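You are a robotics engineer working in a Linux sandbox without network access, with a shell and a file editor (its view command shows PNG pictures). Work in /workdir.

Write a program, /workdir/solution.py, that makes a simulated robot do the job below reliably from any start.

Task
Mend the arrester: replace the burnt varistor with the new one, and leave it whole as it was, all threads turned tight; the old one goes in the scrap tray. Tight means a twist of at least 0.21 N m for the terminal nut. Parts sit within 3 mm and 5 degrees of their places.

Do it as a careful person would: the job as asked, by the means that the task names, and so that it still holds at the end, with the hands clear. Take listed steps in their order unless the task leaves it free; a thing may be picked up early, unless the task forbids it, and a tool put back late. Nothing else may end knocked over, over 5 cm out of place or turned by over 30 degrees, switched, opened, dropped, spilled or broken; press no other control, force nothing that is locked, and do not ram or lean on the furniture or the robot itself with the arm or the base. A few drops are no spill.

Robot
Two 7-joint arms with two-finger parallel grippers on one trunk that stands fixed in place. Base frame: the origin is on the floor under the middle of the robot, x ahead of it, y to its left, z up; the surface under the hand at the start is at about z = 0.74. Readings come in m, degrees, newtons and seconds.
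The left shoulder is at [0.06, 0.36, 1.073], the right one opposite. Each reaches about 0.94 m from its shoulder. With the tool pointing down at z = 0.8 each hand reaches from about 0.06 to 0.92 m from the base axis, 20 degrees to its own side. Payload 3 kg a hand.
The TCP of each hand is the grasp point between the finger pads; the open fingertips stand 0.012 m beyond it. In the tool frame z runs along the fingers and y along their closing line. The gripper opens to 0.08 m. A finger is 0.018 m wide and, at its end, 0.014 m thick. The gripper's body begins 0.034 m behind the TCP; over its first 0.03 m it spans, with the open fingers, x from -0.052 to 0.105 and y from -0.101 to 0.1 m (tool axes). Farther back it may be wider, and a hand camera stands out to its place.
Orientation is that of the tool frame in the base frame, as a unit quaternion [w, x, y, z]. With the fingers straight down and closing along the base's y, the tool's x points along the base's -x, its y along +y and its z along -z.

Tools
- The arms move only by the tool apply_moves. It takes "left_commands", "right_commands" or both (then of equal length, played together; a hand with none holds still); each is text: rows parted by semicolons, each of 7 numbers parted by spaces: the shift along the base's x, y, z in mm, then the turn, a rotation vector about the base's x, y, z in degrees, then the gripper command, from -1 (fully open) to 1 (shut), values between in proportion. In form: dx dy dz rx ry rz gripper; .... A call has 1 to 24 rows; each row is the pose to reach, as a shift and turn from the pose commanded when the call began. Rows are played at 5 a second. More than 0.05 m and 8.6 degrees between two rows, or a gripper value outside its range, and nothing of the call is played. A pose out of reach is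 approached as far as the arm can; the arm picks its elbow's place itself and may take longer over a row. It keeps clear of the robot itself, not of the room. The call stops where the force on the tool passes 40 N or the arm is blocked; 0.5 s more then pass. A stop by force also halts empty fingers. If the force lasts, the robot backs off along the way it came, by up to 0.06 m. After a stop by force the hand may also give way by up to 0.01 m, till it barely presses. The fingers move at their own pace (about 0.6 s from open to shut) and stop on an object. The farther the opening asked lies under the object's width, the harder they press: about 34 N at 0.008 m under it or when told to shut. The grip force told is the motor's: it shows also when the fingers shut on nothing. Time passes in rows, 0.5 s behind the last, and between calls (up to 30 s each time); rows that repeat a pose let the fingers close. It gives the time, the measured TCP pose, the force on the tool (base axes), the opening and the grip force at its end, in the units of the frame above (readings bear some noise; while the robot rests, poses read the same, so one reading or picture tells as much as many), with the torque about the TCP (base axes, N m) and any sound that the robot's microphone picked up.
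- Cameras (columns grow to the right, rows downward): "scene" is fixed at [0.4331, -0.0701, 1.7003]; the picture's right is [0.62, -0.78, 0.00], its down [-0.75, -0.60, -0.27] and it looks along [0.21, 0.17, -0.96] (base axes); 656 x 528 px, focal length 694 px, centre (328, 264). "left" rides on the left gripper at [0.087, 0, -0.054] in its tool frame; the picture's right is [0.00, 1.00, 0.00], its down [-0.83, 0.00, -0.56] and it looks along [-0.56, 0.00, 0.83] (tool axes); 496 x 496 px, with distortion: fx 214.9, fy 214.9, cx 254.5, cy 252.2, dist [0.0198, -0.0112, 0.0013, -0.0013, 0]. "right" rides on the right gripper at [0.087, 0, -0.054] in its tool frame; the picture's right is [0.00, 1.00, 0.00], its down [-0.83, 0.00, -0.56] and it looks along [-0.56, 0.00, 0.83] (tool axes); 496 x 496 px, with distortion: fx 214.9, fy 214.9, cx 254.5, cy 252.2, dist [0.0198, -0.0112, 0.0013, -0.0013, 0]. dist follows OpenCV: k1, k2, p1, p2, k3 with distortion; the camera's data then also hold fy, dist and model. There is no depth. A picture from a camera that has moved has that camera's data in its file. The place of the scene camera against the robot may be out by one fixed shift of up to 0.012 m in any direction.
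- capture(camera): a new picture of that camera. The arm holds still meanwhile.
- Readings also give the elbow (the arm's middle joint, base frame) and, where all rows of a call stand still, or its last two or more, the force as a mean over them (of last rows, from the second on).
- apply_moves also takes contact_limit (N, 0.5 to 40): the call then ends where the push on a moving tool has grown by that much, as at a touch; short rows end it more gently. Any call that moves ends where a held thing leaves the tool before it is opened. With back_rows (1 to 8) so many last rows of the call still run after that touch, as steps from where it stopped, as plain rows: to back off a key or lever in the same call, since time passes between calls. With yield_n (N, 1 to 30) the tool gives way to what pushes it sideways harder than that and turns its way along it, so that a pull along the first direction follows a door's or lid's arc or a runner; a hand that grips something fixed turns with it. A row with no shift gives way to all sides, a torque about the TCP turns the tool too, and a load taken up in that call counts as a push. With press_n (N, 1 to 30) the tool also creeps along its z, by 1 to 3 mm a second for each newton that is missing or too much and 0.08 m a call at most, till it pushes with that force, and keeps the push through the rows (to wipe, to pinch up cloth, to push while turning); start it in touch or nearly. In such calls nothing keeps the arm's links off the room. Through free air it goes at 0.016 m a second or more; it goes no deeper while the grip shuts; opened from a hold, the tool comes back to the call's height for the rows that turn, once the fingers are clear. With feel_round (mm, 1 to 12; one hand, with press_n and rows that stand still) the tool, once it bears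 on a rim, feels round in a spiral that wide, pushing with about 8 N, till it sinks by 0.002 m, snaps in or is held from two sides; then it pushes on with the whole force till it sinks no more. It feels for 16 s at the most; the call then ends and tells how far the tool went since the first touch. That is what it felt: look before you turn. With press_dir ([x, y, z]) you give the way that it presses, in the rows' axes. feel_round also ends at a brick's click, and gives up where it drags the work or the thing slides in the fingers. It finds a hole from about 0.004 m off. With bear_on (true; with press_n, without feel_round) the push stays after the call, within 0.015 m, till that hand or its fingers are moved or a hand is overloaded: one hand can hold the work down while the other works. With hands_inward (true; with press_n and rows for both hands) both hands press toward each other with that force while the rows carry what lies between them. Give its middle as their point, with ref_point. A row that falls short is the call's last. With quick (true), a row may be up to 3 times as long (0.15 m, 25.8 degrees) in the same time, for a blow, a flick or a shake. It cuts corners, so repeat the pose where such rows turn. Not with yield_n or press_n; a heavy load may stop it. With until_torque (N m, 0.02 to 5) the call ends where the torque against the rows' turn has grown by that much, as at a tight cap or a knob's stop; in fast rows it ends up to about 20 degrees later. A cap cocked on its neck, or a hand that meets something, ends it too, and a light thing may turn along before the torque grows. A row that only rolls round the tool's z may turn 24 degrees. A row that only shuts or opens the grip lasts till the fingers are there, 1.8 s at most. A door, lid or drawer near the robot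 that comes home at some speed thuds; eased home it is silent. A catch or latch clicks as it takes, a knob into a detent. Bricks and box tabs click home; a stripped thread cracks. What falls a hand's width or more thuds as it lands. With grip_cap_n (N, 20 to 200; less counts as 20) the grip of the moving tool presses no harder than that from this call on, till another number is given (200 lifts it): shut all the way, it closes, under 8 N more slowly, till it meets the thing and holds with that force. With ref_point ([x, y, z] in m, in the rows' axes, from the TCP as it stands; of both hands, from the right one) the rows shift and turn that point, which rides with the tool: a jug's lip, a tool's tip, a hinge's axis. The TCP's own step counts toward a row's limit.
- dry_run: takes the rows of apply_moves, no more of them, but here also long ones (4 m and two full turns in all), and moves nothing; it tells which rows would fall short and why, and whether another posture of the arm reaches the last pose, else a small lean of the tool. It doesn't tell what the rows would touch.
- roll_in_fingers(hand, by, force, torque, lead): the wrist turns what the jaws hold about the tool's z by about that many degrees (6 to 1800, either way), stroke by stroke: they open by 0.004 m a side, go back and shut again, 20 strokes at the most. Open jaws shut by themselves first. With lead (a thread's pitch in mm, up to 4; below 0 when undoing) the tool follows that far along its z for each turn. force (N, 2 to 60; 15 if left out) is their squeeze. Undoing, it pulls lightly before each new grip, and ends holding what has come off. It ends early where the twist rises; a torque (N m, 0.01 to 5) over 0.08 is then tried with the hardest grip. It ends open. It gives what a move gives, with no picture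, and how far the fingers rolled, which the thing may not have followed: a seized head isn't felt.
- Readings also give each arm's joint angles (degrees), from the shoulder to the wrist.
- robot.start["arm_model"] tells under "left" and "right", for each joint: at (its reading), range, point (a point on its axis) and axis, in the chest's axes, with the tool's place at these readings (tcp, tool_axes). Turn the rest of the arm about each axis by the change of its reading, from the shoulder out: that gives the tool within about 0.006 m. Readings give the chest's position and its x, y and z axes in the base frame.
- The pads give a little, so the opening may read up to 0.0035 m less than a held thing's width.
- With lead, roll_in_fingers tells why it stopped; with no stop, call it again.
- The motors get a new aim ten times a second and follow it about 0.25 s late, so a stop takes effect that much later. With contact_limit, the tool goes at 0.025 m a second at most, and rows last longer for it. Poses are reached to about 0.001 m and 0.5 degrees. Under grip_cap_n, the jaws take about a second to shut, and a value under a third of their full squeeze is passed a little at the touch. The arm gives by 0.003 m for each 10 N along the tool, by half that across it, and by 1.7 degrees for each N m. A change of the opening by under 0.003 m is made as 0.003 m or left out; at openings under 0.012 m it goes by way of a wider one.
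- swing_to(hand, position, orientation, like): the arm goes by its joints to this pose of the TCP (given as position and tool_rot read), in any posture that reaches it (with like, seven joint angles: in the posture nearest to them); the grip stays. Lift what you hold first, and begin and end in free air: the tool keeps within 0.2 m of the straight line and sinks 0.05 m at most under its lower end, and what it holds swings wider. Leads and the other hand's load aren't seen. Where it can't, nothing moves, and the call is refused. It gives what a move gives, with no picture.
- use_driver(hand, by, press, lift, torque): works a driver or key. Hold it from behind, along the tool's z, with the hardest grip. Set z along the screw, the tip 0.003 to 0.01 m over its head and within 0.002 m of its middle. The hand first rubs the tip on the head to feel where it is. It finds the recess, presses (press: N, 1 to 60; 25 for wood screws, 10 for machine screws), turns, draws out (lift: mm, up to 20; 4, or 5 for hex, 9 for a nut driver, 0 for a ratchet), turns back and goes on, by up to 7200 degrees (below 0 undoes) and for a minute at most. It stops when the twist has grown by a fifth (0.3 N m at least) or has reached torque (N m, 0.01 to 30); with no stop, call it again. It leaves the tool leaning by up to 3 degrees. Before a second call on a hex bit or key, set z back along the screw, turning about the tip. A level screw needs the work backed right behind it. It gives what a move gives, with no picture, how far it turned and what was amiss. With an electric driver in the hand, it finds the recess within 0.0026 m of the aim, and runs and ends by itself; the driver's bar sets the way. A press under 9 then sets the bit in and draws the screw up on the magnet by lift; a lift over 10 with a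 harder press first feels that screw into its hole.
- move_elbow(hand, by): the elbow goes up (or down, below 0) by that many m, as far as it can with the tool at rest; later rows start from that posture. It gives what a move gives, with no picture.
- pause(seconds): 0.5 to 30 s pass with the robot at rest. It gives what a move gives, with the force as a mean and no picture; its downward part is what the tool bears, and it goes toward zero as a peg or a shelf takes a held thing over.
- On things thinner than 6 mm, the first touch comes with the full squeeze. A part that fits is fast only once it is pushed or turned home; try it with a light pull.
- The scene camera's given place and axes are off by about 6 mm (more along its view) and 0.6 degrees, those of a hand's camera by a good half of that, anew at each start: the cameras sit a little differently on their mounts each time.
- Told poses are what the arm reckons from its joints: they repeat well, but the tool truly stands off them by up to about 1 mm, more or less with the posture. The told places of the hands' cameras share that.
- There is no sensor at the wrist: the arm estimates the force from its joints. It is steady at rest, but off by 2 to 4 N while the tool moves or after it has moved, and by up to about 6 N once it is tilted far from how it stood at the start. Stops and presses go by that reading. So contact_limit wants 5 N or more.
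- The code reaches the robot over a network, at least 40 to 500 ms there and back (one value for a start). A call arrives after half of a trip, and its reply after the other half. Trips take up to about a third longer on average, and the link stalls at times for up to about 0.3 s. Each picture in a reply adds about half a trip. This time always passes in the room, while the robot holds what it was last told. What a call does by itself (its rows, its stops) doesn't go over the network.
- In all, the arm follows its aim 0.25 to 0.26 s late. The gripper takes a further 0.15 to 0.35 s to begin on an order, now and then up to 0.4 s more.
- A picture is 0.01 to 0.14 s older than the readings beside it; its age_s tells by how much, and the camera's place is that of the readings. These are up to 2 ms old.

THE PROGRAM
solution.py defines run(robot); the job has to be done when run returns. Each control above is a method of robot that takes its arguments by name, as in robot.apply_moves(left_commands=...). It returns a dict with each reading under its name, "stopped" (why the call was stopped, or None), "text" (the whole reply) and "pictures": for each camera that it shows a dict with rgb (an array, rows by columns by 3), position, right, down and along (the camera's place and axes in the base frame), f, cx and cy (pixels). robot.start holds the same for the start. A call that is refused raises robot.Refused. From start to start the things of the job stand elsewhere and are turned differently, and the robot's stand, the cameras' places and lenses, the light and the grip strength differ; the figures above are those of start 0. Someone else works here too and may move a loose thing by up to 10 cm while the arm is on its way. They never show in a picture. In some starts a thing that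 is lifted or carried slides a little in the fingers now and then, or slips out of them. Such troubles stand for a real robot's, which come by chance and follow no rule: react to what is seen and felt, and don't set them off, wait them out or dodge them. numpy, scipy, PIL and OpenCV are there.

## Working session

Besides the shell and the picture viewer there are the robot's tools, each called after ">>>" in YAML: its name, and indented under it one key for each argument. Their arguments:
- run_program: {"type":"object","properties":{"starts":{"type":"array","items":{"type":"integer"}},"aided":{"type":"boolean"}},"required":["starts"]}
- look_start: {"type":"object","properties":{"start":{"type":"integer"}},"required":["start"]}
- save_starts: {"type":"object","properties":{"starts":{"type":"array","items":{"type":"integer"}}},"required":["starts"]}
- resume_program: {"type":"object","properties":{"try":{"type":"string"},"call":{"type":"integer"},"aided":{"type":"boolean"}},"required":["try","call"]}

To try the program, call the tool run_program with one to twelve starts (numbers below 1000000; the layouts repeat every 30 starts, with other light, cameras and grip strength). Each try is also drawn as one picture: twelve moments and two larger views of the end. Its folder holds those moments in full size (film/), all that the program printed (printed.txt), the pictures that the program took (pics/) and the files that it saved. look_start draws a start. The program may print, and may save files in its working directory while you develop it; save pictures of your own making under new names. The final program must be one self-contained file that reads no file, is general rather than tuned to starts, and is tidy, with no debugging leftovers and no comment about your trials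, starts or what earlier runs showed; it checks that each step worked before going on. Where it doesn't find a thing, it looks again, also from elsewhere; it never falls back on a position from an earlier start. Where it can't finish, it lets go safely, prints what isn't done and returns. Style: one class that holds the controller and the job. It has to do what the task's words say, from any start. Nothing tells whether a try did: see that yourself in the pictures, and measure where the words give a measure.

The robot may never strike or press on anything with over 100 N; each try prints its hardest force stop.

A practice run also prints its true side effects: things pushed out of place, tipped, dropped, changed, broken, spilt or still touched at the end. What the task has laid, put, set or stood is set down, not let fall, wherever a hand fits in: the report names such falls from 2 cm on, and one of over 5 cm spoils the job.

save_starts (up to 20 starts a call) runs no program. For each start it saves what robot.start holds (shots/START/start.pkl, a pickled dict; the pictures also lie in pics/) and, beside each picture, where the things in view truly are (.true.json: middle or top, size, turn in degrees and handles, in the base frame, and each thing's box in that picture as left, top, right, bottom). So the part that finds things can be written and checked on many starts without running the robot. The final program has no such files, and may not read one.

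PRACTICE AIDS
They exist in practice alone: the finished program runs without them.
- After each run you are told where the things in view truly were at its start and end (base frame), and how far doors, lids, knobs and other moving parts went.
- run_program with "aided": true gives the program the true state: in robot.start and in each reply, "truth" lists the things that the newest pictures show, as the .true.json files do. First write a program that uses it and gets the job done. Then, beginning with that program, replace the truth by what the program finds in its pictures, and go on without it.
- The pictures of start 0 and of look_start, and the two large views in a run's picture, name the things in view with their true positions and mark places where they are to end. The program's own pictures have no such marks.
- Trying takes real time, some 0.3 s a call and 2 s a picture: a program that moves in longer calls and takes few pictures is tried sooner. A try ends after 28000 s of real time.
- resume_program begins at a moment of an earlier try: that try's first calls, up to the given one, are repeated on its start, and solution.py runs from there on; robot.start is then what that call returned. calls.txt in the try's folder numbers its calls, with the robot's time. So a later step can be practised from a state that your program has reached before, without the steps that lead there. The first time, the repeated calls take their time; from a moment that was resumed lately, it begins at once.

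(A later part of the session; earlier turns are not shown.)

```bash
cd /workdir && sed -n 420,860p core.py
```

```text
    def rows_to(self, arm, poses):
        """The rows for these poses; a turn of more than half a circle keeps its direction."""
        turns = Rotation.from_matrix([tool_axes(pose) @ tool_axes(arm.aim).T for pose in poses]).as_rotvec(degrees=True)
        wrapped = turns[:, 2] * (poses[:, 3] - arm.aim[3]) < -90 * 90
        turns[wrapped] *= 1 - 360 / np.linalg.norm(turns[wrapped], axis=1, keepdims=True)
        return np.c_[(poses[:, :3] - arm.aim[:3]) * 1000, turns]

    def play(self, arm, rows, goal, **options):
        """Plays rows that lead to a pose and keeps track of the commanded pose; False if they were stopped."""
        self.state = self.robot.apply_moves(**self.commands(arm, rows), **options)
        stopped = self.state['stopped'] or ''
        reached, way = self.measured(arm, (arm.aim[3] + goal[3]) / 2), goal - arm.aim
        if "row's line" in stopped and way.any():
            weighted = way * np.repeat([1.0, 1e-6], 3)
            arm.aim = arm.aim + way * ((reached - arm.aim) @ weighted) / (way @ weighted)
        else:
            arm.aim = reached if stopped or 'press_n' in options else goal
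        part = arm.held
        if part and ('left the tool' in stopped or self.gap(arm) < arm.span - 0.006):
            self.let_go(arm, 'lost')
            raise LookupError(f'the {part.name} slipped out of the fingers')
        return not stopped

    def move(self, arm, goal, step=0.035, **options):
        """Goes straight to a pose; False if the hand was stopped on the way."""
        way = goal - arm.aim
        count = int(max(np.linalg.norm(way[:3]) / step, np.abs(way[3:]).sum() / 7.5)) + 1
        poses = np.linspace(arm.aim, goal, count + 1)[1:]
        return all(self.play(arm, self.rows_to(arm, leg), leg[-1], **options)
                   for leg in np.array_split(poses, (count + 21) // 22))

    def glide(self, arm, goal, step=0.035):
        """A move through free air, which has to arrive."""
        if np.abs((goal - arm.aim) * np.repeat([1000, 1], 3)).max() < 0.4:
            return
        arrived = self.move(arm, goal, step)
        miss = self.measured(arm, goal[3]) - goal
        if not arrived or np.abs(miss * np.repeat([1000, 2], 3)).max() > 6:
            arm.aim = goal + miss
            raise LookupError(f'the {arm.side} hand did not get where it was sent')
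        arm.aim = goal + 0.3 * miss

    def feel_to(self, arm, z, slack=0.002):
        """Goes down to a height; False if something holds the hand up more than slack over it."""
        for _ in range(4):
            before = arm.aim[2]
            self.move(arm, np.r_[arm.aim[:2], z, arm.aim[3:]], 0.002 if before < z + 0.03 else 0.003, contact_limit=7)
            if arm.aim[2] < z + slack or arm.aim[2] > before - 0.0015:
                break
        return arm.aim[2] < z + slack

    def rise(self, arm, z):
        if z > arm.aim[2]:
            self.glide(arm, np.r_[arm.aim[:2], z, arm.aim[3:]], 0.015)

    def spin(self, arm, by, lead=0.0, step=20, **options):
        """Rolls the wrist about the upright, rising by lead for each turn."""
        way = np.array([0, 0, lead * by / 360, by, 0, 0])
        shares = np.linspace(0, 1, int(np.ceil(abs(by) / step - 0.01)) + 1 if abs(by) > step else 2)[1:]
        return self.play(arm, np.outer(shares, [0, 0, way[2] * 1000, 0, 0, by]), arm.aim + way, **options)

    def set_gap(self, arm, gap):
        grip = max(1 - 2 * gap / WIDEST, -1.0)
        if grip != arm.grip:
            arm.grip = grip
            self.play(arm, np.zeros((1, 6)), arm.aim)

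    # Planning

    def stretch(self, arm, pose):
        """By how much a pose is too far from the shoulder or too near to it; negative within reach."""
        along = tool_axes(pose)[:, 2]
        flange = pose[:3] - 0.207 * along - arm.shoulder
        distance = np.hypot(flange @ along, np.linalg.norm(np.cross(flange, along)) - 0.088)
        return max(distance - 0.7, 0.22 - distance)

    def reaches(self, arm, xy, z=TABLE):
        return max(self.stretch(arm, upright(xy, height, 0)) for height in (z, ROD_TOP)) < 0

    def drawn_in(self, arm, pose):
        """The upright pose at the same place, drawn toward the shoulder if that is too far out."""
        out = pose[:2] - arm.shoulder[:2]
        return upright(arm.shoulder[:2] + out * min(UPRIGHT_REACH / np.linalg.norm(out), 1), *pose[2:4])

    def yaw_range(self, arm, xy):
        x, y = xy[:2] - arm.shoulder[:2]
        return np.sort(np.degrees(np.arctan2(y, x)) + arm.sign * WRIST_RANGE)

    def yaws(self, arm, xy):
        """The yaws that the wrist allows at a place, in steps from the present one."""
        low, high = self.yaw_range(arm, xy)
        return np.arange(low + (arm.aim[3] - low) % 10, high, 10)

    def wrist(self, arm, pose):
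        """Where the middle of the wrist is, give or take the posture that the arm picks."""
        along, inward = tool_axes(pose)[:, 2], np.r_[arm.shoulder[:2] - pose[:2], 0]
        inward -= along * (inward @ along)
        return pose[:3] - 0.207 * along + 0.088 * inward / np.linalg.norm(inward)

    def posts(self, without=None):
        """What stands on the mat, as upright cylinders: x, y, radius, top."""
        things = []
        if self.axis is not None:
            stack_top = self.spare.seat or NUT_SEAT
            things += [(*self.axis, 0.031, STACK_FOOT), (*self.axis, 0.016, stack_top), (*self.axis, 0.006, ROD_TOP)]
            things += [(*self.axis + self.plate.axes[:2, :2] @ at, 0.006, PLATE_TOP + 0.004) for at in CORNERS * 0.044]
        for part in self.parts:
            if part is not without and part.place not in ('hand', 'lost'):
                points, centre = surface(part), middle(part)[:2]
                radius, top = np.linalg.norm(points[:, :2] - centre, axis=1).max(), points[:, 2].max()
                if part is self.housing and part.axes[2, 2] > 0.99:
                    things += [(*centre, radius, top - 0.032), (*centre, part.width / 2, top)]
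                else:
                    things.append((*centre, radius, top))
        return np.reshape(things, (-1, 4))

    def clearances(self, arm, poses, gaps, without=None):
        """For each pose the room between the hand with its load and each obstacle, the table first."""
        load, posts, result = [surface(arm.held)[::3]] if arm.held and not without else [], self.posts(without), []
        for pose, gap in zip(poses, np.broadcast_to(gaps, len(poses))):
            hand = np.vstack([hand_points(min(gap, WIDEST)), *load]) @ tool_axes(pose).T + pose[:3]
            points = np.vstack([hand, ring(-0.05, 0.05)[::6] + self.wrist(arm, pose)])
            z, room = points[:, 2], sampled(self.room, ((points[:, :2] - CELLS[0, 0]) / CELL)[:, ::-1])
            apart = [z - TABLE, np.maximum(room + 0.45 * (z - TABLE), z - ROOM_TOP)]
            apart += list(np.maximum(cdist(posts[:, :2], points[:, :2]) - posts[:, 2:3], z - posts[:, 3:]))
            if self.plate:
                apart.append(np.maximum(outside(self.plate, points), z - PLATE_TOP))
            if self.tray:
                apart.append(np.maximum(np.abs(outside(self.tray, points) + 0.0025) - 0.0025, z - TRAY_RIM))
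            result.append(np.min(apart, axis=1))
        return np.array(result)

    def feasible(self, arm, pose):
        """Whether the arm gets to a pose from where it is, with its wrist well over the table."""
        if self.stretch(arm, pose) > 0 or self.wrist(arm, pose)[2] < TABLE + 0.1:
            return False
        if pose[4] == 0:
            return True
        tilted = pose + [0, 0, 0.06, 0, 0, 0]
        over = self.drawn_in(arm, tilted)
        path = np.vstack([np.linspace(arm.aim, over, 14)[1:-1], np.linspace(over, tilted, 8), pose])
        return 'fall short' not in self.robot.dry_run(**self.commands(arm, self.rows_to(arm, path)))['text']

    def roomiest(self, arm, part, plans, drawbacks, gaps):
        """Which plan, a list of poses at a part, leaves the most room; a drawback of 1 weighs as much as a graze."""
        room = np.maximum(self.clearances(arm, np.vstack(plans), gaps, part)[:, 1:], -0.3)
        crowding = (np.exp(-room / 0.005) + 0.1 * np.exp(-room / 0.02)).sum(1)
        crowding = np.add.reduceat(crowding, np.cumsum([0] + [len(plan) for plan in plans[:-1]]))
        for k in np.argsort(crowding + drawbacks + [1e-4 * abs(plan[0][3] - arm.aim[3]) for plan in plans]):
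            if all(self.feasible(arm, pose) for pose in plans[k]):
                return k
        self.balked = arm
        raise LookupError(f'the {arm.side} arm has no posture for this')

    def yaws_across(self, arm, xy, direction):
        """The yaws at which the fingers close across a direction."""
        low, high = self.yaw_range(arm, xy)
        return np.arange(low + (direction - low) % 180, high, 180)

    def grips(self, arm, part):
        """The ways to take a loose part, each as a pose, a turn toward upright, the width held and a drawback."""
        top, xy, lying = part.axes[:, 2], middle(part)[:2], abs(part.axes[2, 2]) < 0.3
        yaws = self.yaws(arm, xy) if abs(top[2]) > 0.9 else self.yaws_across(arm, xy, heading(top))
        ways = [(grip_pose(part, yaw, tilt, turn), turn, part.width, 0.7 * (turn == 0) + 0.3 * (tilt != 0))
                for yaw in yaws for tilt, turn in tilts_and_turns(part, yaw)]
        if part.reversible and top[2] > 0.99:
            ways += [(upright(xy, part.foot[2] + SHALLOW_HOLD, yaw), 0.0, part.width, 0.85) for yaw in yaws]
        if lying and part is self.housing:
            ways += [(np.r_[part.foot + top * z + UP * 0.005, yaw, 0, 0], 0.0, 2 * part.radius, 0.8 + 9 * abs(z - 0.05))
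                     for yaw in yaws for z in SHEDS]
        elif lying:
            centred = altered(part, hold=part.height / 2)
            ways += [(grip_pose(centred, yaw, tilt, 0.0), 0.0, part.height, 0.75 + 0.3 * (tilt != 0))
                     for yaw in self.yaws_across(arm, xy, heading(top) + 90) for tilt in TILTS]
        if not ways:
            raise RuntimeError(f'the fingers cannot take the {part.name} as it lies')
        return map(np.array, zip(*ways))

    def best_grip(self, arm, part, opening):
        """The pose for taking a loose part, the width held, and the tilt for setting it down, which may right it."""
        poses, turns, widths, drawbacks = self.grips(arm, part)
        drawbacks += 0.02 * (poses[:, 4] > 50)
        if part is self.housing:
            low, high = self.yaw_range(self.main, self.axis)
            drawbacks += 0.05 * ((poses[:, 3] - heading(part.axes[:, 0]) - low) % 360 > high - low)
        for failed in self.failed_grips:
            drawbacks += 2 * np.exp(-np.sum(((poses - failed) / np.repeat([0.008, 15], 3)) ** 2, axis=1))
        k = self.roomiest(arm, part, poses[:, None], drawbacks, widths + opening)
        if turns[k] == 0 and part.axes[2, 2] < 0.99:
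            self.blocked_spots.append(middle(part)[:2])
        return poses[k], widths[k], poses[k, 4] + turns[k]

    def resting_pose(self, arm, spots):
        """The pose that puts the held part down on one of the spots, with room for righting it if it needs that."""
        part, plans, drawbacks = arm.held, [], []
        for xy in spots:
            for yaw in self.yaws(arm, xy)[::2 if len(spots) > 1 else 1]:
                axes = tool_axes([0, 0, 0, yaw, part.tilt, 0])
                z = self.ground(xy) - (surface(part) @ axes[2]).min()
                pose = np.r_[xy - axes[:2] @ middle(part), z, yaw, part.tilt, 0]
                laid = altered(part, foot=pose[:3] + axes @ part.foot, axes=axes @ part.axes)
                lengthwise = yaw if abs(laid.axes[2, 2]) > 0.9 else heading(laid.axes[:, 2])
                grips = [[grip_pose(laid, later, tilt, turn)] for later in self.yaws_across(arm, xy, lengthwise)
                         for tilt, turn in tilts_and_turns(laid, later) if turn]
                for grip in grips or [[]]:
                    plans.append([pose] + grip)
                    drawbacks.append(0.1 * (xy - arm.shoulder[:2]) @ laid.axes[:2, 2])
        return plans[self.roomiest(arm, part, plans, drawbacks, arm.span + OPENING)][0]

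    def clear_height(self, arm, poses):
        """The least height, no lower than the lowest of the poses, at which all of them leave room."""
        poses, margin = np.array(poses), 0.018 if arm.held else 0.011
        poses[:, 2] = poses[:, 2].min()
        while self.clearances(arm, poses, self.gap(arm)).min() < margin and poses[0, 2] < ROOM_TOP + 0.04:
            poses[:, 2] += 0.005
        return poses[0, 2]

    def travel(self, arm, goal):
        """Goes to a pose after the other arm has made way."""
        for other in self.arms:
            if other is not arm:
                self.rest(other)
        self.cross(arm, goal)

    def cross(self, arm, goal):
        """Goes up as far as needed, across with the hand upright, and down to a pose."""
        corners = [arm.aim, self.drawn_in(arm, arm.aim), self.drawn_in(arm, goal), goal]
        height = self.clear_height(arm, np.vstack([np.linspace(*leg, 20) for leg in zip(corners, corners[1:])]))
        self.rise(arm, height)
        if abs(arm.aim[4]) > 2:
            self.glide(arm, self.drawn_in(arm, arm.aim))
        if np.linalg.norm(goal[:2] - arm.aim[:2]) < 0.01 and abs(goal[3] - arm.aim[3]) > 30 and not arm.held:
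            self.spin(arm, goal[3] - arm.aim[3])
        for corner in corners[2:4 if goal[4] else 3]:
            self.glide(arm, np.r_[corner[:2], max(height, goal[2]), corner[3:]])
        self.glide(arm, goal, 0.02)

    def rest(self, arm):
        home = upright([0.4, 0.45 * arm.sign], 1.12, 0.0)
        if np.linalg.norm(arm.aim[:3] - home[:3]) > 0.02:
            self.cross(arm, home)

    def hover(self, arm, pose, z):
        """Travels to over a pose, as low as there is room and no lower than z."""
        pose = np.r_[pose[:2], z, pose[3:]]
        pose[2] = self.clear_height(arm, [pose])
        self.travel(arm, pose)

    def free_spots(self, part, arms):
        """Places on the mat that these arms reach: a near one for an upright part, else a choice of them."""
        spots, depth = CELLS[::4, ::4].reshape(-1, 2), self.mat[::4, ::4].ravel()
        distance, plain = np.linalg.norm(spots - self.axis, axis=1), part.tilt == 0 and part.axes[2, 2] < -0.99
        margins = [distance - 0.135, depth - (0.09 if plain else 0.06), outside(self.tray, spots) - 0.05 - part.radius]
        for arm in arms:
            out = np.linalg.norm(spots - arm.shoulder[:2], axis=1)
            margins += [out - 0.35, (0.65 if part is self.housing else 0.75) - out]
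        margins += [0.5 * (np.linalg.norm(spots - spot, axis=1) - 0.08) for spot in self.blocked_spots]
        for other in self.parts:
            if other is not part and other.place in ('table', 'astray'):
                needed = 0.15 if 'housing' in (part.name, other.name) else 0.08
                margins.append(np.linalg.norm(spots - middle(other)[:2], axis=1) - needed)
        lack = -np.minimum(margins, 0).sum(0)
        if plain:
            return [spots[np.argmin(10 * lack + distance - 0.3 * np.minimum(depth, 0.2))]]
        spots = spots[lack < lack.min() + 0.005]
        return spots[::len(spots) // 60 + 1]

    def tray_spot(self, arm):
        """Where an arm sets a part down in the tray: the middle, or a little nearer if that is too far."""
        inward = (arm.shoulder[:2] - self.tray.centre) / np.linalg.norm(arm.shoulder[:2] - self.tray.centre)
        beyond = self.stretch(arm, upright(self.tray.centre, TABLE, 0))
        return self.tray.centre + inward * np.clip(beyond + 0.005, 0, 0.016)

    def tray_arms(self):
        return [arm for arm in self.arms if self.reaches(arm, self.tray_spot(arm))]

    def ground(self, xy):
        """The height of what a part stands on at this place."""
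        return PLATE_TOP if outside(self.plate, xy) < 0 else TRAY_FLOOR if outside(self.tray, xy) < 0 else TABLE

    def nearest_arms(self, xy):
        """The arms that reach a place upright, or else tilted; one that has just found no posture is left out."""
        arms = [arm for arm in self.arms if np.linalg.norm(xy[:2] - arm.shoulder[:2]) < TILTED_REACH]
        arms = sorted([arm for arm in arms if arm is not self.balked] or arms, key=lambda arm: arm is not self.main)
        return [arm for arm in arms if self.reaches(arm, xy)] or arms

    # Seeing

    def look(self, arm):
        picture = self.robot.capture(camera=arm.side)['pictures'][arm.side]
        pose = self.measured(arm, arm.aim[3])
        axes = tool_axes(pose)
        view = SimpleNamespace(rgb=np.float32(picture['rgb']) / 255, dist=picture.get('dist', np.zeros(5)),
                               focal=np.array([picture['f'], picture.get('fy', picture['f'])]),
                               centre=np.array([picture['cx'], picture['cy']]) - 0.5,
                               position=pose[:3] + axes @ arm.mount.position, axes=axes @ arm.mount.axes)
        view.hidden, view.keys = hand_mask(view, pose[:3], axes, self.gap(arm)), colour_keys(view.rgb)
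        return masked(view, [surface(arm.held) @ axes.T + pose[:3]] if arm.held else [])

    def survey(self, attempt):
        """Three pictures of the whole mat from high up; each attempt takes them from other places."""
        arm, views = self.arms[0], []
        self.set_gap(arm, WIDEST)
        for x, y, yaw in (0.55, 0.3, -45), (0.48, 0.08, 0), (0.55, -0.12, 40):
            shift = [0, -0.1, 0.07][attempt % 3]
            self.travel(arm, upright([x + shift, y], 1.06, yaw + 200 * shift))
            views.append(self.look(arm))
        return views

    def map_mat(self, views):
        """Maps the mat, and the room for the hands: the board and the neighbours lie outside both."""
        share, seen = from_above(views, ['mat', 'red'], TABLE)
        mat = cv2.morphologyEx(np.uint8(share * seen > 0.7), cv2.MORPH_OPEN, np.ones((3, 3)))
        count, labels, stats, _ = cv2.connectedComponentsWithStats(mat)
        if count > 1:
            mat = np.pad(labels == 1 + stats[1:, cv2.CC_STAT_AREA].argmax(), 40)
            mat = (depth_within(depth_within(mat) > -0.065) >= 0.065)[40:-40, 40:-40]
            before = (np.cumsum(mat, axis=0) == 0) & (CELLS[..., 0] < CELLS[mat][:, 0].min() + 0.08)
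            self.mat, self.room = depth_within(mat), depth_within(mat | before)

    def without_others(self, view, part, only_nearer=True):
        """The view with the other known things masked, or those of them that may stand in front of the part."""
        posts = self.posts(part)
        apart = np.linalg.norm(np.vstack([middle(part)[:2], posts[:, :2]]) - view.position[:2], axis=1)
        posts = posts[apart[1:] < apart[0] - 0.012] if only_nearer else posts
        return masked(view, [np.vstack([ring(TABLE, r, (x, y)), ring(top, r, (x, y))]) for x, y, r, top in posts])

    def sighting(self, views, part, area):
        """Where in an area of the plan the colours of a part best show: x and y, and a score from 0 to 1."""
        z = NUT_SEAT + 0.01 if self.axis is None else TABLE + min(part.radius, part.height / 2)
        views, size = [self.without_others(view, part, False) for view in views], np.hypot(part.radius, part.height / 2)
        share, seen = from_above(views, part.colours, z)
        filled = around((share ** 2, seen), 0, 0.9 * part.radius) * area
        score = filled - around((share ** 2, seen), size + 0.006, size + 0.016)
        score *= np.minimum(around(from_above(views, [part.mark], z), 0, size) / 0.05, 1)
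        for spot in part.wrong_spots:
            score[near(spot, 0.03)] *= 0.7
        filled *= near(CELLS.reshape(-1, 2)[score.argmax()], 0.8 * size)
        return CELLS[filled > filled.max() - 0.08].mean(0), float(score.max())

    def sight_tray(self, views):
        """Finds the tray's corners; False if the views do not show it whole."""
        share, _ = from_above(views, ['red'], (TRAY_FLOOR + TRAY_RIM) / 2)
        count, labels, stats, _ = cv2.connectedComponentsWithStats(np.uint8((share > 0.5) & (self.mat > -0.03)))
        if count < 2:
            return False
        cells = CELLS[labels == 1 + stats[1:, cv2.CC_STAT_AREA].argmax()]
        centre, sides, angle = cv2.minAreaRect(np.float32(cells))
        if not (0.09 < min(sides) < 0.14 and 0.12 < max(sides) < 0.175):
            return False
        self.tray = rectangle(centre, angle + 90 * (sides[0] < sides[1]), TRAY_HALF)
        self.fit_tray(views)
        return True

    def fit_tray(self, views):
        """Fits the tray's outline, either way round, near where it was last seen; False if it does not show there."""
        shape = SimpleNamespace(model=box(TRAY_HALF, TRAY_RIM), height=0.0, colours=['red'], mark='red')
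        foot, spread = np.r_[self.tray.centre, 0], [0.01, 0.01, 0, 0, 0, 0.1] + [0.003] * 3 + [0.005] * 3
        fit = max((match(views, shape, foot, self.tray.axes @ turn, spread, (12, 9, 6, 4, 3, 2))
                   for turn in (LEVEL, turned(UP * np.pi / 2))), key=lambda fit: fit.score)
        if fit.score > 0.65:
            self.tray = rectangle(fit.foot[:2], heading(fit.axes[:, 0]), TRAY_HALF)
        share, seen = from_above(views, ['red'], TRAY_RIM)
        return np.mean(share[(seen > 0) & (outside(self.tray, CELLS) < -0.008)]) > 0.7

    def circle(self, arm, part):
        """Four pictures of a part from all sides."""
        views, centre = [], middle(part)
        self.set_gap(arm, WIDEST)
        for yaw, lift in zip(self.yaw_range(arm, centre)[1] - [10, 100, 190, 280], (0.076, 0.026, 0.076, 0.026)):
            self.hover(arm, self.drawn_in(arm, upright(centre, 0, yaw)), surface(part)[:, 2].max() + lift)
            views.append(self.look(arm))
        return views

    def camera_shift(self, views, part):
        """Roughly how far the camera sits off its told place, from where the part shows in each view."""
        centre = middle(part)
        area = near(centre, 0.035)
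        pixels = [project(view, np.r_[self.sighting([view], part, area)[0], centre[2]]) for view in views]

        def misfit(numbers):
            return np.concatenate([numbers[:3] / 0.005, numbers[3:] / 0.02] + [
                project(corrected(view, np.r_[numbers[:3], 0, 0, 0]), centre + [*numbers[3:], 0]) - pixel
                for view, pixel in zip(views, pixels)])

        return np.r_[least_squares(misfit, np.zeros(5), loss='soft_l1', f_scale=2).x[:3], 0, 0, 0]

    def examine(self, arm, part, guesses, surroundings=()):
        """Finds from all sides where a part is and which of the guessed axes it has.

        The first time for an arm, the same pictures also tell how its camera sits on the hand.
        """
        views, shift, spread = self.circle(arm, part), np.zeros(6), [0.003] * 3 + [0.1] * 3
        if not arm.calibrated:
            shift, spread = self.camera_shift(views, part), [0.003, 0.003, 0, 0, 0, 0.1] + [0.004] * 3 + [0.008] * 3
        views = [corrected(view, shift) for view in views]
        spots = self.sighting(views, part, near(middle(part), 0.045))[0], middle(part)[:2]
        views = [self.without_others(view, part) for view in views]
        fits = []
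        for xy in spots:
            ground = part.seat if surroundings else self.ground(xy)
            fits += [match(views, part, footing(part, axes, xy, ground), axes, spread, (8, 7, 6, 5, 4, 3, 2, 2),
                           surroundings) for axes in guesses]
            fit = max(fits, key=lambda fit: fit.merit)
            if fit.score > 0.55:
                break
        if fit.score < (0.43 if arm.calibrated else 0.5):
            self.miss(part, 'was not where it seemed to be')
        arm.mount, arm.calibrated = corrected(corrected(arm.mount, shift), fit.camera), True
        part.foot, part.axes, part.wrong_spots = fit.foot, fit.axes, []

    def locate(self, part):
        """Finds out how a part lies that has fallen or been turned over."""
        arms = self.nearest_arms(middle(part))
        if not arms:
            raise RuntimeError(f'the {part.name} is out of reach')
        self.examine(arms[0], part, attitudes(part))
        if part.reversible and part.axes[2, 2] < 0:
            part.foot, part.axes = part.foot + part.axes[:, 2] * part.height, part.axes @ DOWN
        xy, part.place = middle(part)[:2], 'astray'
        if part.axes[2, 2] > 0.99 and abs(part.foot[2] - self.ground(xy)) < 0.004:
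            part.foot, part.axes = np.r_[xy, self.ground(xy)], LEVEL
            part.place = 'table' if self.ground(xy) == TABLE else 'astray'

    def measure(self, views, part):
        """Fits the place of a parked part, which may have been moved; False if it is not seen."""
        spot, score = self.sighting(views[-1:], part, near(middle(part), 0.12))
        guesses = [np.zeros(2)] + ([spot - middle(part)[:2]] if score > 0.3 else [])
        views, fits = [self.without_others(view, part) for view in views], []
        for shift in np.vstack([[0, 0], RING[::8] * 0.005, RING[4::8] * 0.011]):
            fits += [match(views, part, part.foot + [*guess + shift, 0], part.axes, [0.004] * 2) for guess in guesses]
            best = max(fits, key=lambda fit: fit.score)
            if best.score > 0.7:
                break
        if best.score > 0.5:
            part.foot = best.foot
        return best.score > 0.5

    def height_on_rod(self, part):
        """Looks how far over its seat a part sits on the rod; None if it is not seen there."""
```

```bash
cd /workdir && sed -n 860,1300p core.py; cat dev.py; cat mk.sh lg.sh sm.sh ed.py
```

```text
        """Looks how far over its seat a part sits on the rod; None if it is not seen there."""
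        self.hover(self.main, upright(self.axis, 0, self.main.aim[3]), max(part.seat + part.height, ROD_TOP) + 0.025)
        view = self.look(self.main)
        best = max((match([view], part, np.r_[self.axis, z], LEVEL, [0.0003, 0.0003, 0.003])
                    for z in np.arange(part.seat, ROD_TOP + 0.004, 0.004)[:16]), key=lambda fit: fit.score)
        return best.foot[2] - part.seat if best.score > 0.42 else None

    def felt_on_rod(self, part):
        """Closes the fingers a little where a varistor has its seat; True if they meet it there."""
        arm = self.main
        self.set_gap(arm, part.width + OPENING)
        if self.feel_to(arm, max(part.seat + part.hold, LOWEST_GRIP)):
            self.set_gap(arm, part.width - 0.008)
        met = abs(self.gap(arm) - part.width) < 0.004
        self.set_gap(arm, WIDEST)
        self.rise(arm, ROD_TOP + 0.03)
        return met

    def find_in_tray(self, arm, part):
        """Makes sure from close by that a part lies in the tray."""
        low, high = self.yaw_range(arm, self.tray.centre)
        for yaw in np.clip(arm.aim[3], low, high), (low + high) / 2 + 90, (low + high) / 2 - 90:
            self.hover(arm, upright(self.tray_spot(arm), 0, yaw), TABLE + 0.1)
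            spot, score = self.sighting([self.look(arm)], part, outside(self.tray, CELLS) < -0.012)
            if score > 0.5:
                part.place, part.foot = 'tray', np.r_[spot, TRAY_FLOOR]
                return
        self.miss(part, 'does not show in the tray')

    def miss(self, part, how):
        part.place = 'lost'
        part.wrong_spots.append(middle(part))
        raise LookupError(f'the {part.name} {how}')

    def search(self, part):
        """Finds a lost part: on the rod, by what has changed since the first survey, or by its colours alone."""
        for arm in self.arms:
            self.set_gap(arm, WIDEST)
        if part.seat and np.linalg.norm(part.foot[:2] - self.axis) < 0.03:
            lift = self.height_on_rod(part)
            if part.reversible and (lift is None or lift < 0.01):
                lift = 0.0 if self.felt_on_rod(part) else None
            if lift is not None:
                part.foot, part.axes = np.r_[self.axis, part.seat + lift], LEVEL
                part.place = 'arrester' if lift < 0.002 and part is not self.nut else 'rod'
                return
        within_reach = np.any([near(arm.shoulder, TILTED_REACH) for arm in self.arms], axis=0)
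        for attempt in range(3 if len(part.wrong_spots) < 5 else 0):
            views, area = self.survey(self.first_survey + attempt), (self.mat > 0) & ~near(self.axis, 0.07)
            self.sight_tray(views)
            if attempt == 0:
                views = list(map(news, views, self.first_views))
                area = (self.mat > 0) | (self.room < 0) & (self.room > -0.12)
            spot, score = self.sighting(views, part, area & within_reach)
            if score > 0.35:
                part.place, part.foot, part.axes = 'astray', np.r_[spot, self.ground(spot)], LEVEL
                if part.scrap and outside(self.tray, spot) < -0.005 and self.tray_arms():
                    return self.find_in_tray(self.tray_arms()[0], part)
                return self.locate(part)
        raise RuntimeError(f'the {part.name} is nowhere to be seen')

    # Handling

    def grasp(self, arm, part, width):
        axes = tool_axes(arm.aim)
        self.set_gap(arm, 0.0)
        if abs(self.gap(arm) - width + 0.001) > 0.003:
            self.set_gap(arm, width + OPENING)
            part.place = 'lost'
            raise LookupError(f'the fingers did not get hold of the {part.name}')
        arm.held, arm.span, part.place, self.balked = part, width, 'hand', None
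        part.foot, part.axes = (part.foot - arm.aim[:3]) @ axes, axes.T @ part.axes

    def let_go(self, arm, place):
        """Notes that the held part stays behind where it is."""
        part, arm.held, axes = arm.held, None, tool_axes(arm.aim)
        part.place, part.foot, part.axes, part.tilt = place, arm.aim[:3] + axes @ part.foot, axes @ part.axes, 0.0

    def release(self, arm, place, ground):
        """Opens the fingers and rises from a part that rests at this height."""
        part = arm.held
        self.let_go(arm, place)
        part.foot[2] += ground - surface(part)[:, 2].min()
        self.set_gap(arm, arm.span + 0.014)
        self.rise(arm, max(surface(part)[:, 2].max() + 0.03, arm.aim[2] + 0.02))

    def lower_around(self, arm, part, z):
        """Lowers the open fingers to both sides of a part."""
        if not self.feel_to(arm, z):
            self.rise(arm, arm.aim[2] + 0.04)
            part.place = 'lost'
            raise LookupError(f'the fingers met something over the {part.name}')

    def follow(self, arm, part, views, most=1.0):
        """Adds a look at a parked part's side to the views and gives how far off it is, as a change of pose."""
        before = part.foot
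        if part.place == 'table' and arm.aim[4] < 10:
            views.append(self.look(arm))
            if not self.measure(views, part):
                part.place = 'lost'
                raise LookupError(f'the {part.name} is not where it was')
        if np.linalg.norm(part.foot - before) > most:
            raise LookupError(f'the {part.name} has moved')
        return np.r_[part.foot - before, 0, 0, 0]

    def pick_up(self, arm, part):
        """Takes a loose part; a parked one is looked at from above, and again from between the fingers."""
        if not arm.calibrated:
            self.examine(arm, part, [part.axes])
        opening, views = OPENING if part.place == 'table' else NARROW_OPENING, []
        pose, width, tilt = self.best_grip(arm, part, opening)
        self.failed_grips.append(pose)
        self.set_gap(arm, width + opening)
        self.hover(arm, pose, surface(part)[:, 2].max() + 0.03)
        pose = pose + self.follow(arm, part, views, 0.012)
        self.glide(arm, np.r_[pose[:2], arm.aim[2], pose[3:]])
        self.lower_around(arm, part, pose[2])
        self.glide(arm, pose + self.follow(arm, part, views, 0.004))
        self.grasp(arm, part, width)
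        self.failed_grips.pop()
        part.tilt = tilt
        self.glide(arm, arm.aim - np.r_[0.02 * tool_axes(pose)[:, 2], 0, 0, 0], 0.015)

    def take_off(self, arm, part):
        """Takes the topmost part from the rod."""
        z = max(part.foot[2] + part.hold, LOWEST_GRIP)
        if z - 0.012 > part.foot[2] + part.height - 0.004:
            raise RuntimeError(f'the {part.name} sits too low on the rod for the fingers')
        self.set_gap(arm, part.width + OPENING)
        low, high = self.yaw_range(arm, self.axis)
        yaw = low if part is self.nut else np.clip(arm.aim[3], low + 50, high - 50)
        self.hover(arm, upright(self.axis, 0, yaw), part.foot[2] + part.height + 0.025)
        self.lower_around(arm, part, z)
        self.grasp(arm, part, part.width)
        if part is self.nut:
            self.unscrew(arm)
        self.rise(arm, self.over_rod(arm))

    def over_rod(self, arm):
        """The height of the hand at which the held part is clear of the rod."""
        return ROD_TOP + arm.held.foot[2] + 0.019

    def threaded(self, arm):
        """Pulls lightly to feel whether the held nut is on its thread; if it is not, it stays lifted."""
        z, before = arm.aim[2], self.height(arm)
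        self.move(arm, arm.aim + [0, 0, 0.006, 0, 0, 0], 0.0025, contact_limit=7)
        if self.height(arm) > before + 0.0035:
            return False
        self.move(arm, np.r_[arm.aim[:2], z, arm.aim[3:]])
        return True

    def wind_back(self, arm, yaw):
        """Lets go of the threaded nut and turns the wrist back, with the fingers beside it."""
        if arm.held:
            self.let_go(arm, 'rod')
        self.nut.foot = np.r_[self.axis, max(self.nut.foot[2], NUT_SEAT)]
        self.set_gap(arm, self.nut.width + 0.008)
        self.spin(arm, yaw - arm.aim[3])
        self.glide(arm, upright(self.axis, self.nut.foot[2] + self.nut.hold, yaw))

    def unscrew(self, arm):
        low, high = self.yaw_range(arm, self.axis)
        for _ in range(14):
            self.spin(arm, high - arm.aim[3], PITCH)
            if not self.threaded(arm):
                return
            self.wind_back(arm, low)
            self.grasp(arm, self.nut, self.nut.width)
        raise RuntimeError('the nut does not come off')

    def set_down(self, arm, spots, place):
        """Lowers the held part by feel till it rests, lets go and looks whether it has stayed."""
        part, pose = arm.held, self.resting_pose(arm, spots)
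        self.blocked_spots.append(pose[:2])
        self.hover(arm, pose, pose[2] + 0.019)
        self.feel_to(arm, pose[2] - 0.006, 0.008)
        if not -0.0045 < self.height(arm) - pose[2] < 0.014:
            self.rise(arm, arm.aim[2] + 0.02)
            raise LookupError(f'the {part.name} found no firm ground')
        self.blocked_spots.pop()
        self.release(arm, place, self.ground(pose[:2]))
        if place == 'tray':
            self.find_in_tray(arm, part)
        elif pose[4] or part.axes[2, 2] < 0.99:
            self.locate(part)
        else:
            self.follow(arm, part, [])

    def park(self, arm, *others):
        self.set_down(arm, self.free_spots(arm.held, [arm, *others]), 'table')

    def scrap(self, arm):
        """Lifts the held part low over the tray's rim and sets it down; parks it if the tray has been moved."""
        part, over = arm.held, self.resting_pose(arm, [self.tray_spot(arm)])
        over[2] += TRAY_RIM - TRAY_FLOOR + 0.01
        ways = [np.linspace(over + np.r_[0.12 * side, 0, 0, 0, 0], over, 4) for side in RING[::4]]
        detours = [2 * np.linalg.norm(way[0, :2] - arm.aim[:2]) for way in ways]
        self.travel(arm, ways[self.roomiest(arm, part, ways, detours, arm.span)][0])
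        self.glide(arm, over, 0.02)
        if not self.fit_tray([self.look(arm)]):
            self.park(arm, self.main)
            part.place = 'lost'
            raise LookupError('the tray is not where it was')
        self.set_down(arm, [self.tray_spot(arm)], 'tray')

    def put_on(self, arm):
        """Slides the held part down the rod to its seat, or screws it on if it is the nut."""
        part = arm.held
        low, high = self.yaw_range(arm, self.axis)
        as_before = low - 40 + (-heading((DOWN @ part.axes)[:, 0]) - low + 40) % 360
        yaw = high if part is self.nut else np.clip(as_before if part is self.housing else arm.aim[3], low, high)
        self.travel(arm, upright(self.axis, self.over_rod(arm), yaw))
        if not (self.start_thread(arm) if part is self.nut else self.slide_down(arm)):
            self.rise(arm, self.over_rod(arm) + 0.005)
            self.park(arm)
            self.locate(part)
            raise LookupError(f'the {part.name} did not go on the rod')
        if part is self.nut:
            self.tighten(arm)
        else:
            self.release(arm, 'arrester', part.seat)
        lift = self.height_on_rod(part)
        part.place = 'arrester' if lift is not None and lift < 0.002 else 'lost'
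        if part.place == 'lost':
            raise LookupError(f'the {part.name} does not sit on its seat')

    def slide_down(self, arm):
        """Lowers the held part on the rod, feeling for the hole if it catches; False if it stays high."""
        z = max(arm.held.seat + arm.held.foot[2], LOWEST_GRIP)
        if not self.feel_to(arm, max(z - 0.003, LOWEST_GRIP), 0.005):
            self.play(arm, np.zeros((3, 6)), arm.aim, press_n=8, feel_round=4)
        return arm.aim[2] < z + 0.009

    def start_thread(self, arm):
        """Sets the held nut on the rod and turns it once under a light push; False if the thread has not caught."""
        self.feel_to(arm, ROD_TOP + self.nut.foot[2] - 0.004, 0.005)
        self.nut.foot[2] = self.height(arm) - ROD_TOP
        self.spin(arm, self.yaw_range(arm, self.axis)[0] - arm.aim[3], PITCH, press_n=5)
        return self.threaded(arm)

    def tighten(self, arm):
        """Turns the nut down stroke by stroke, till it holds against the fingers with the twist asked for."""
        low, high = self.yaw_range(arm, self.axis)
        for _ in range(12):
            self.wind_back(arm, high)
            self.grasp(arm, self.nut, self.nut.width)
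            if arm.aim[2] - self.nut.hold > NUT_SEAT + 0.0002:
                self.spin(arm, low - high, PITCH)
                continue
            self.spin(arm, -180)
            loaded = self.twist(arm)
            self.wind_back(arm, high - 180)
            if loaded - self.twist(arm) >= TIGHT:
                return
        raise RuntimeError('the nut does not get tight')

    def twist(self, arm):
        """Turns the wrist on in small steps and gives the high readings of the twist against that, in N m."""
        readings = []
        for _ in range(16):
            self.spin(arm, -3)
            readings.append(self.state[arm.side + '_moment'][2])
        return np.mean(sorted(readings)[-4:])

    def bring(self, part, goal):
        """Gets a part to the table, the tray or its seat, and tries again where a step fails."""
        self.blocked_spots, self.failed_grips = [], []
        for _ in range(24):
            try:
                if part.place == 'lost':
                    self.search(part)
                else:
                    self.carry(part, goal)
            except LookupError as trouble:
                print(f'Trying again: {trouble}.')
                part.place = 'lost' if part.place == 'astray' else part.place
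            if part.place == goal:
                return
        raise RuntimeError(f'the {part.name} does not get to the {goal}')

    def carry(self, part, goal):
        """Takes a part to its goal, or to the table if it has to be righted or handed to the other arm first."""
        able = self.tray_arms() if goal == 'tray' else [self.main]
        if part.place in ('table', 'astray'):
            close = self.nearest_arms(middle(part))
        else:
            close = [arm for arm in self.arms if arm.held is part] or [self.main]
        if not able or not close:
            raise RuntimeError(f'the {part.name} or the {goal} is out of reach')
        sides = [arm.side for arm in able]
        arm = next((arm for arm in close if arm.side in sides), close[0])
        if part.place in ('arrester', 'rod'):
            self.take_off(arm, part)
        elif part.place != 'hand':
            self.pick_up(arm, part)
        if goal == 'tray' and arm.side in sides:
            self.scrap(arm)
        elif goal == 'arrester' and arm.side in sides and part.tilt == 0 and part.axes[2, 2] < -0.99:
            self.put_on(arm)
        else:
            self.park(arm, able[0])

    # The job

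    def find_work(self):
        """Maps the mat and finds the arrester, the tray and the new varistor."""
< truncated lines 307-347 >
...                  part.place, part.foot = 'arrester', np.r_[self.axis, part.seat]
                self.parts += stack
                self.spare.seat = seats[level]
                return stack[0], stack[1:]
        raise RuntimeError('no single burnt varistor shows in the stack')

    def mend(self):
        self.find_work()
        self.bring(self.nut, 'table')
        self.bring(self.housing, 'table')
        self.undone.pop(0)
        burnt, upper = self.read_stack()
        for part in upper[::-1]:
            self.bring(part, 'table')
        self.bring(burnt, 'tray')
        self.undone.pop(0)
        self.bring(self.spare, 'arrester')
        self.undone.pop(0)
        for part in upper + [self.housing]:
            self.bring(part, 'arrester')
        self.undone.pop(0)
        self.bring(self.nut, 'arrester')
        self.undone.pop(0)

    def withdraw(self):
        """Sets down whatever is still held and takes both hands clear."""
        for arm in self.arms:
            try:
                if arm.held and np.linalg.norm(arm.aim[:2] - self.axis) < 0.01 \
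                        and arm.aim[2] - arm.held.foot[2] < ROD_TOP:
                    self.release(arm, 'rod', arm.aim[2] - arm.held.foot[2])
                elif arm.held:
                    self.park(arm)
            except (RuntimeError, LookupError, self.robot.Refused) as trouble:
                print(f'While letting go: {trouble}.')
            try:
                self.rest(arm)
            except (LookupError, self.robot.Refused) as trouble:
                print(f'While withdrawing: {trouble}.')

    def run(self):
        try:
            self.mend()
            print('The arrester is mended.')
        except (RuntimeError, LookupError, self.robot.Refused) as trouble:
            print(f'Giving up: {trouble}. Not done: {", ".join(self.undone)}.')
        self.withdraw()


def run(robot):
    Mender(robot).run()


import pickle, traceback, time
np.set_printoptions(precision=2, suppress=True, linewidth=200)
DROPS, CHANCE, WHICH = 0, 0.0, ''
CHECK = WHICH == 'check'
_print = print
def print(*a):
    with open('log.txt', 'a') as f: _print(*a, file=f)
    if a and isinstance(a[0], str) and a[0].startswith(('Giving', 'The arr', 'While', '!')): _print(*a)
_match = match; FITS = []
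def match(*a, **k):
    f = _match(*a, **k); FITS.append(f); return f
MM = np.array([1000,1000,1000,1,1,1])
class Spy:
    def __init__(s, r): s.r = r; s.start = r.start; s.Refused = r.Refused; s.n = 0
    def apply_moves(s, **k): s.n += 1; return s.r.apply_moves(**k)
    def dry_run(s, **k): s.n += 1; s.dry = s.r.dry_run(**k); return s.dry
    def capture(s, **k): s.n += 1; s.shot = s.r.capture(**k); return s.shot
class Dev(Mender):
    def __init__(s, r):
        s.k = 0; s.truth = []; s.drops = 0; super().__init__(Spy(r)); s.rng = np.random.default_rng(int(time.time()*1000) % 100000); s.rel = None
    def say(s, *a): print(f'[{s.robot.n} {s.state["t"]:.0f}s]', *a)
    def play(s, arm, rows, goal, **o):
        try: return super().play(arm, rows, goal, **o)
        finally:
            st = s.state
            if st['stopped'] or 'press_n' in o: s.say('  play', o, (s.measured(arm, goal[3])*MM).round(1), 'F', st[arm.side+'_contact_force'], 'gap', s.gap(arm), (st['stopped'] or '')[:200].replace('the force on the tool changed by as much as was asked','touch').replace("the commanded pose now lies on the row's line, as far along as the tool got",'line'))
            s.trace(arm)
            snd = [l for l in st['text'].split('\n') if any(w in l for w in ('sound', 'thud', 'click', 'crack', 'hear'))]
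            if snd: s.say('  SOUND', snd)
    def trace(s, arm):
        T = [t for t in s.state.get('truth') or [] if 'centre' in t]; p = s.measured(arm, 0); A = tool_axes(p)
        if not arm.held: s.rel = None; return
        key = arm.held.name.split()[-1]; c = [t for t in T if key in t['name'] and 'dome' not in t['name'] and np.linalg.norm(np.array(t['centre'])-p[:3]) < (.06 if key == 'housing' else .025) and ('burnt' in t['name']) == ('burnt' in arm.held.name)]
        if c:
            t = min(c, key=lambda t: np.linalg.norm(np.array(t['centre'])-p[:3])); rel = (np.array(t['centre'])-p[:3])@A*1000
            if s.rel is not None and np.abs(rel-s.rel).max() > 3: s.say('  SLID', arm.held.name, s.rel.round(1), '->', rel.round(1), 'tilt', t['tilt'], 'at', (p*MM).round(0)); s.rel = rel
            if s.rel is None: s.rel = rel
    def glide(s, arm, goal, *a):
        try: super().glide(arm, goal, *a)
        except LookupError as e:
            if 'did not get' in str(e): s.say('  GLIDE', (goal*MM).round(1), 'miss', ((s.measured(arm, goal[3])-goal)*MM).round(1), s.state[arm.side+'_joint angles'])
            raise
    def travel(s, arm, goal):
        part = arm.held
        if part and s.drops < DROPS and WHICH in part.name and part.tilt == 0 and s.rng.random() < CHANCE and np.linalg.norm(goal[:2]-arm.aim[:2]) > .05:
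            s.drops += 1; far = max(goal, arm.aim, key=lambda p: np.linalg.norm(p[:2]-s.axis)); u = s.rng.uniform(0, .4)
            xy = far[:2]*(1-u) + s.axis*u; t = s.rng.choice([-1, 1])*s.rng.uniform(35, 50)
            pose = np.r_[xy, .84, arm.aim[3], t, 0]; pose[2] = s.clear_height(arm, [pose]); super().travel(arm, pose)
            s.say('DROP', part.name, (pose*MM).round(0)); s.set_gap(arm, .08); s.play(arm, np.zeros((2, 6)), arm.aim); s.move(arm, arm.aim+[0,0,.06,0,0,0]); s.set_gap(arm, 0)
        super().travel(arm, goal)
    def look(s, arm):
        v = super().look(arm); s.truth = s.robot.shot.get('truth', []); s.k += 1
        d = {k: x for k, x in vars(v).items() if k not in ('rgb', 'keys')}
        pickle.dump(dict(view=d, raw=s.robot.shot['pictures'][arm.side]['rgb'], truth=s.truth, pose=s.measured(arm, arm.aim[3]), gap=s.gap(arm), side=arm.side, n=s.robot.n,
                         me={k: x for k, x in vars(s).items() if k in ('parts', 'axis', 'plate', 'tray', 'arms', 'blocked_spots', 'failed_grips', 'first_survey', 'balked')}, room=np.float16(s.room), mat=np.float16(s.mat)), open(f'look_{s.k:03d}.pkl', 'wb'))
        return v
    def true(s, part, c):
        key = part.name.split()[-1]
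        T = [t for t in s.truth if 'centre' in t and key in t['name'] and 'dome' not in t['name'] and ('burnt' in t['name']) == ('burnt' in part.name)]
        if not T: return 'no truth'
        t = min(T, key=lambda t: np.linalg.norm(np.array(t['centre'])-c))
        return f"err {((c-t['centre'])*1000).round(1)} tilt {t.get('tilt')} yaw {t['yaw']:.0f}"
    def lean(s, axes): return f'{np.degrees(np.arccos(np.clip(axes[2,2],-1,1))):.0f}/{heading(axes[:,2]):.0f}'
    def examine(s, arm, part, *a):
        FITS.clear()
        try: return super().examine(arm, part, *a)
        finally:
            best = sorted(FITS, key=lambda f: -f.merit); other = [f for f in best if abs(f.axes[:,2] @ best[0].axes[:,2] if part.reversible else (1+f.axes[:,2] @ best[0].axes[:,2])/2) < .9][:1]
            s.say(f'examine#{s.k}', arm.side, part.name, (middle(part)*1000).round(1), [(s.lean(f.axes), round(float(f.score), 2), round(f.merit)) for f in best[:1]+other], s.true(part, middle(part)))
    def measure(s, view, part):
        FITS.clear(); ok = super().measure(view, part)
        s.say(f'measure#{s.k}', part.name, ok, (middle(part)*1000).round(1), s.lean(part.axes), 'score', round(max(f.score for f in FITS), 2), s.true(part, middle(part))); return ok
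    def height_on_rod(s, part):
        FITS.clear(); h = super().height_on_rod(part)
        s.say(f'on rod#{s.k}', part.name, None if h is None else round(h*1000, 1), 'score', round(max(f.score for f in FITS), 2), s.true(part, np.r_[s.axis, part.seat+part.height/2])); return h
    def felt_on_rod(s, part):
        r = super().felt_on_rod(part); s.say('felt on rod', part.name, r); return r
    def sighting(s, views, part, *a, **k):
        r = super().sighting(views, part, *a, **k)
        if len(views) == 3 or part.place == 'tray': s.say(f'sighting#{s.k}', part.name, r[0].round(3), round(r[1], 2), s.true(part, np.r_[r[0], .75]))
        return r
    def sight_tray(s, views):
        ok = super().sight_tray(views); T = [t for t in s.truth if t['name'] == 'scrap tray' and 'centre' in t]
        if not ok or not T or np.linalg.norm(s.tray.centre-T[0]['centre'][:2]) > .008: s.say(f'tray#{s.k}', ok, ok and s.tray.centre.round(3).tolist(), T and T[0]['centre'])
        return ok
    def fit_tray(s, views):
        FITS.clear(); ok = super().fit_tray(views); T = [t for t in s.truth if t['name'] == 'scrap tray' and 'centre' in t]
        share, seen = from_above(views, ['red'], TRAY_RIM)
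        if len(views) == 1: s.say(f'fit tray#{s.k}', ok, [round(float(f.score), 2) for f in FITS], 'red', np.mean(share[(seen > 0) & (outside(s.tray, CELLS) < -0.008)]).round(2), T and ((s.tray.centre-T[0]['centre'][:2])*1000).round(0), (s.arms[0].aim*MM).round(0), (s.arms[1].aim*MM).round(0))
        return ok
    def best_grip(s, arm, part, opening):
        pose, width, tilt = super().best_grip(arm, part, opening)
        s.say('grip', arm.side, (pose*MM).round(0), 'w', round(width*1000), 'then', round(tilt), 'room', (s.clearances(arm, [pose], width+opening, part)[0, 1:].min()*1000).round(0)); return pose, width, tilt
    def resting_pose(s, arm, xy):
        pose = super().resting_pose(arm, xy)
        s.say('rest at', (pose*MM).round(0), 'room', (s.clearances(arm, [pose], arm.span+OPENING, arm.held)[0, 1:].min()*1000).round(0)); return pose
    def grasp(s, arm, part, width):
        try: super().grasp(arm, part, width)
        finally:
            if not (part is s.nut and arm.aim[2] > .87): s.say('grasp', arm.side, part.name, (arm.aim*MM).round(1), 'gap', s.gap(arm), 'N', s.state[arm.side+'_gripper_force'])
    def set_down(s, arm, xy, place):
        part = arm.held; super().set_down(arm, xy, place)
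        if CHECK and place == 'table': s.locate(part)
    def twist(s, arm):
        t = super().twist(arm); s.say('twist', round(t, 3), s.true(s.nut, np.r_[s.axis, .876]) if not s.truth else [x['yaw'] for x in s.state.get('truth', []) if x['name'] == 'terminal nut']); return t
    def start_thread(s, arm):
        s.say('start thread', [x['yaw'] for x in s.state.get('truth', []) if x['name'] == 'terminal nut']); return super().start_thread(arm)
    def bring(s, part, goal):
        if WHICH.startswith('lay') and goal == 'arrester' and part.reversible and s.drops < DROPS:
            s.drops += 1
            try: s.lay(part)
            except LookupError as e: s.say('LAY failed', e)
        return super().bring(part, goal)
    def grips(s, arm, part):
        poses, turns, widths, drawbacks = super().grips(arm, part)
        if part is s.housing and WHICH == 'housing' and widths.max() > .06 and not hasattr(s, 'shed'): s.shed = 1; drawbacks = drawbacks + 3*(widths < .06) + (widths > .06)*s.rng.uniform(0, .5, len(widths))
        if WHICH.startswith('lay') and part.reversible and not part.scrap and part.axes[2, 2] > .99: drawbacks = drawbacks - .3*(drawbacks == .85)
        return poses, turns, widths, drawbacks
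    def lay(s, part):
        arm = s.main; rng = s.rng; xy = middle(part)[:2]; far = np.linalg.norm(s.axis-arm.shoulder[:2]) >.69 and part is s.spare
        lying = not far
        y0 = s.yaws(arm, xy); t0, t1 = (-35., 55.) if lying else (-35., -35.)
        keep = s.grips; s.grips = lambda arm, part: (np.array([grip_pose(part, y, t0, t0-t1) for y in y0]), np.full(len(y0), t1-t0), np.full(len(y0), part.width), np.zeros(len(y0)))
        try: s.pick_up(arm, part)
        finally: del s.grips
        for _ in range(6000):
            xy = s.axis + rng.uniform(-.2, .2, 2); yaw = rng.choice(s.yaws(arm, xy)); axes = tool_axes([0, 0, 0, yaw, t1, 0])
            pose = np.r_[xy - axes[:2] @ middle(part), TABLE - (surface(part) @ axes[2]).min(), yaw, t1, 0]
            d = np.linalg.norm(xy-arm.shoulder[:2]); posts = s.posts()
            gap = min(outside(s.plate, xy), outside(s.tray, xy), (np.linalg.norm(posts[:, :2]-xy, axis=1)-posts[:, 2]).min())
            if not (.79 < d < .85 and gap > .02 and not s.reaches(s.arms[1], xy) if far else .017 < gap < .026): continue
            if s.clearances(arm, [pose], part.width+.014)[0, 1:].min() > .002 and s.feasible(arm, pose): break
        else: raise LookupError('no place')
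        s.say('LAY', part.name, 'far' if far else 'tight', 'lying' if lying else 'upright', (pose*MM).round(0))
        s.hover(arm, pose, pose[2]+.019); s.feel_to(arm, pose[2]-.006, .008); s.release(arm, 'lost', TABLE)
    def carry(s, part, goal):
        s.say('== carry', part.name, part.place, '->', goal); return super().carry(part, goal)
def revive(robot, run, k):
    d = pickle.load(open(f'/workdir/runs/{run}/look_{k:03d}.pkl', 'rb')); s = object.__new__(Dev); vars(s).update(d['me'])
    s.robot = Spy(robot); s.state = robot.start; s.room = np.float32(d['room']); s.nut, s.housing, s.spare = s.parts[:3]; s.main = s.arms[0]
    s.k = 0; s.truth = []; s.drops = 0; s.rng = np.random.default_rng(1); s.rel = None; s.undone = []
    s.mat = np.float32(d.get('mat', d['room']))
    return s
def run(robot):
    try: Dev(robot).run()
    except Exception: print('!' + traceback.format_exc()[-900:])
#!/bin/bash
# mk.sh final | dev [drops chance which]
cd /workdir; if [ "$1" = final ]; then cp core.py solution.py; else cat core.py dev.py | sed "s/^DROPS, CHANCE, WHICH = .*/DROPS, CHANCE, WHICH = ${2:-0}, ${3:-0}, '$4'/" > solution.py; fi; python -c "import solution"
#!/bin/bash
cat /workdir/runs/$1_start$2/log.txt | sed 's/stopped in row//; s/(left hand)://; s/(right hand)://; s/; the commanded pose is now the measured one/ M/; s/contact_limit/cl/; s/  */ /g; s/axis \[0. 0. 1.\] //' | cut -c1-${3:-170}
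#!/bin/bash
# one-line summaries of a run's logs
for d in /workdir/runs/$1_start*; do python - $d <<'P'
import sys,re
t=open(sys.argv[1]+'/log.txt').read()
tw=[float(x) for x in re.findall(r'twist (-?[\d.]+)',t)]
y0=re.findall(r'start thread \[(-?[\d.]+)',t); y1=re.findall(r'twist \S+ \[(-?[\d.]+)',t)
sc=[float(x) for x in re.findall(r'(?:measure|on rod)#.*score ([\d.]+)',t)]
print(sys.argv[1].split('start')[-1],'cal',re.findall(r"examine#.*?', ([\d.]+),",t)[:1],'twist',[round(a-b,2) for a,b in zip(tw[::2],tw[1::2])],'dyaw',(float(y1[-1])-float(y0[-1]))%360 if y0 and y1 else None,
 'minscore',min(sc or [0]),'feel',t.count('feel_round'),'slid',t.count('SLID'),'rooms',[int(float(x)) for x in re.findall(r'room (-?[\d.]+)',t)],re.findall(r'Trying again: the (.*)\.',t))
P
done
def sub(old,new,path='/workdir/core.py'):
    s=open(path).read(); assert s.count(old)==1,(s.count(old),old); open(path,'w').write(s.replace(old,new))
def method(name,new,path='/workdir/core.py'):
    import re
    s=open(path).read(); m=re.search(r'^( *)def '+name+r'\(',s,re.M); ind=m.group(1)
    e=re.compile(r'\n+(?='+ind+r'(def |# )|(def|class) )').search(s,m.end())
    open(path,'w').write(s[:m.start()]+new.rstrip('\n')+s[e.start():])
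```

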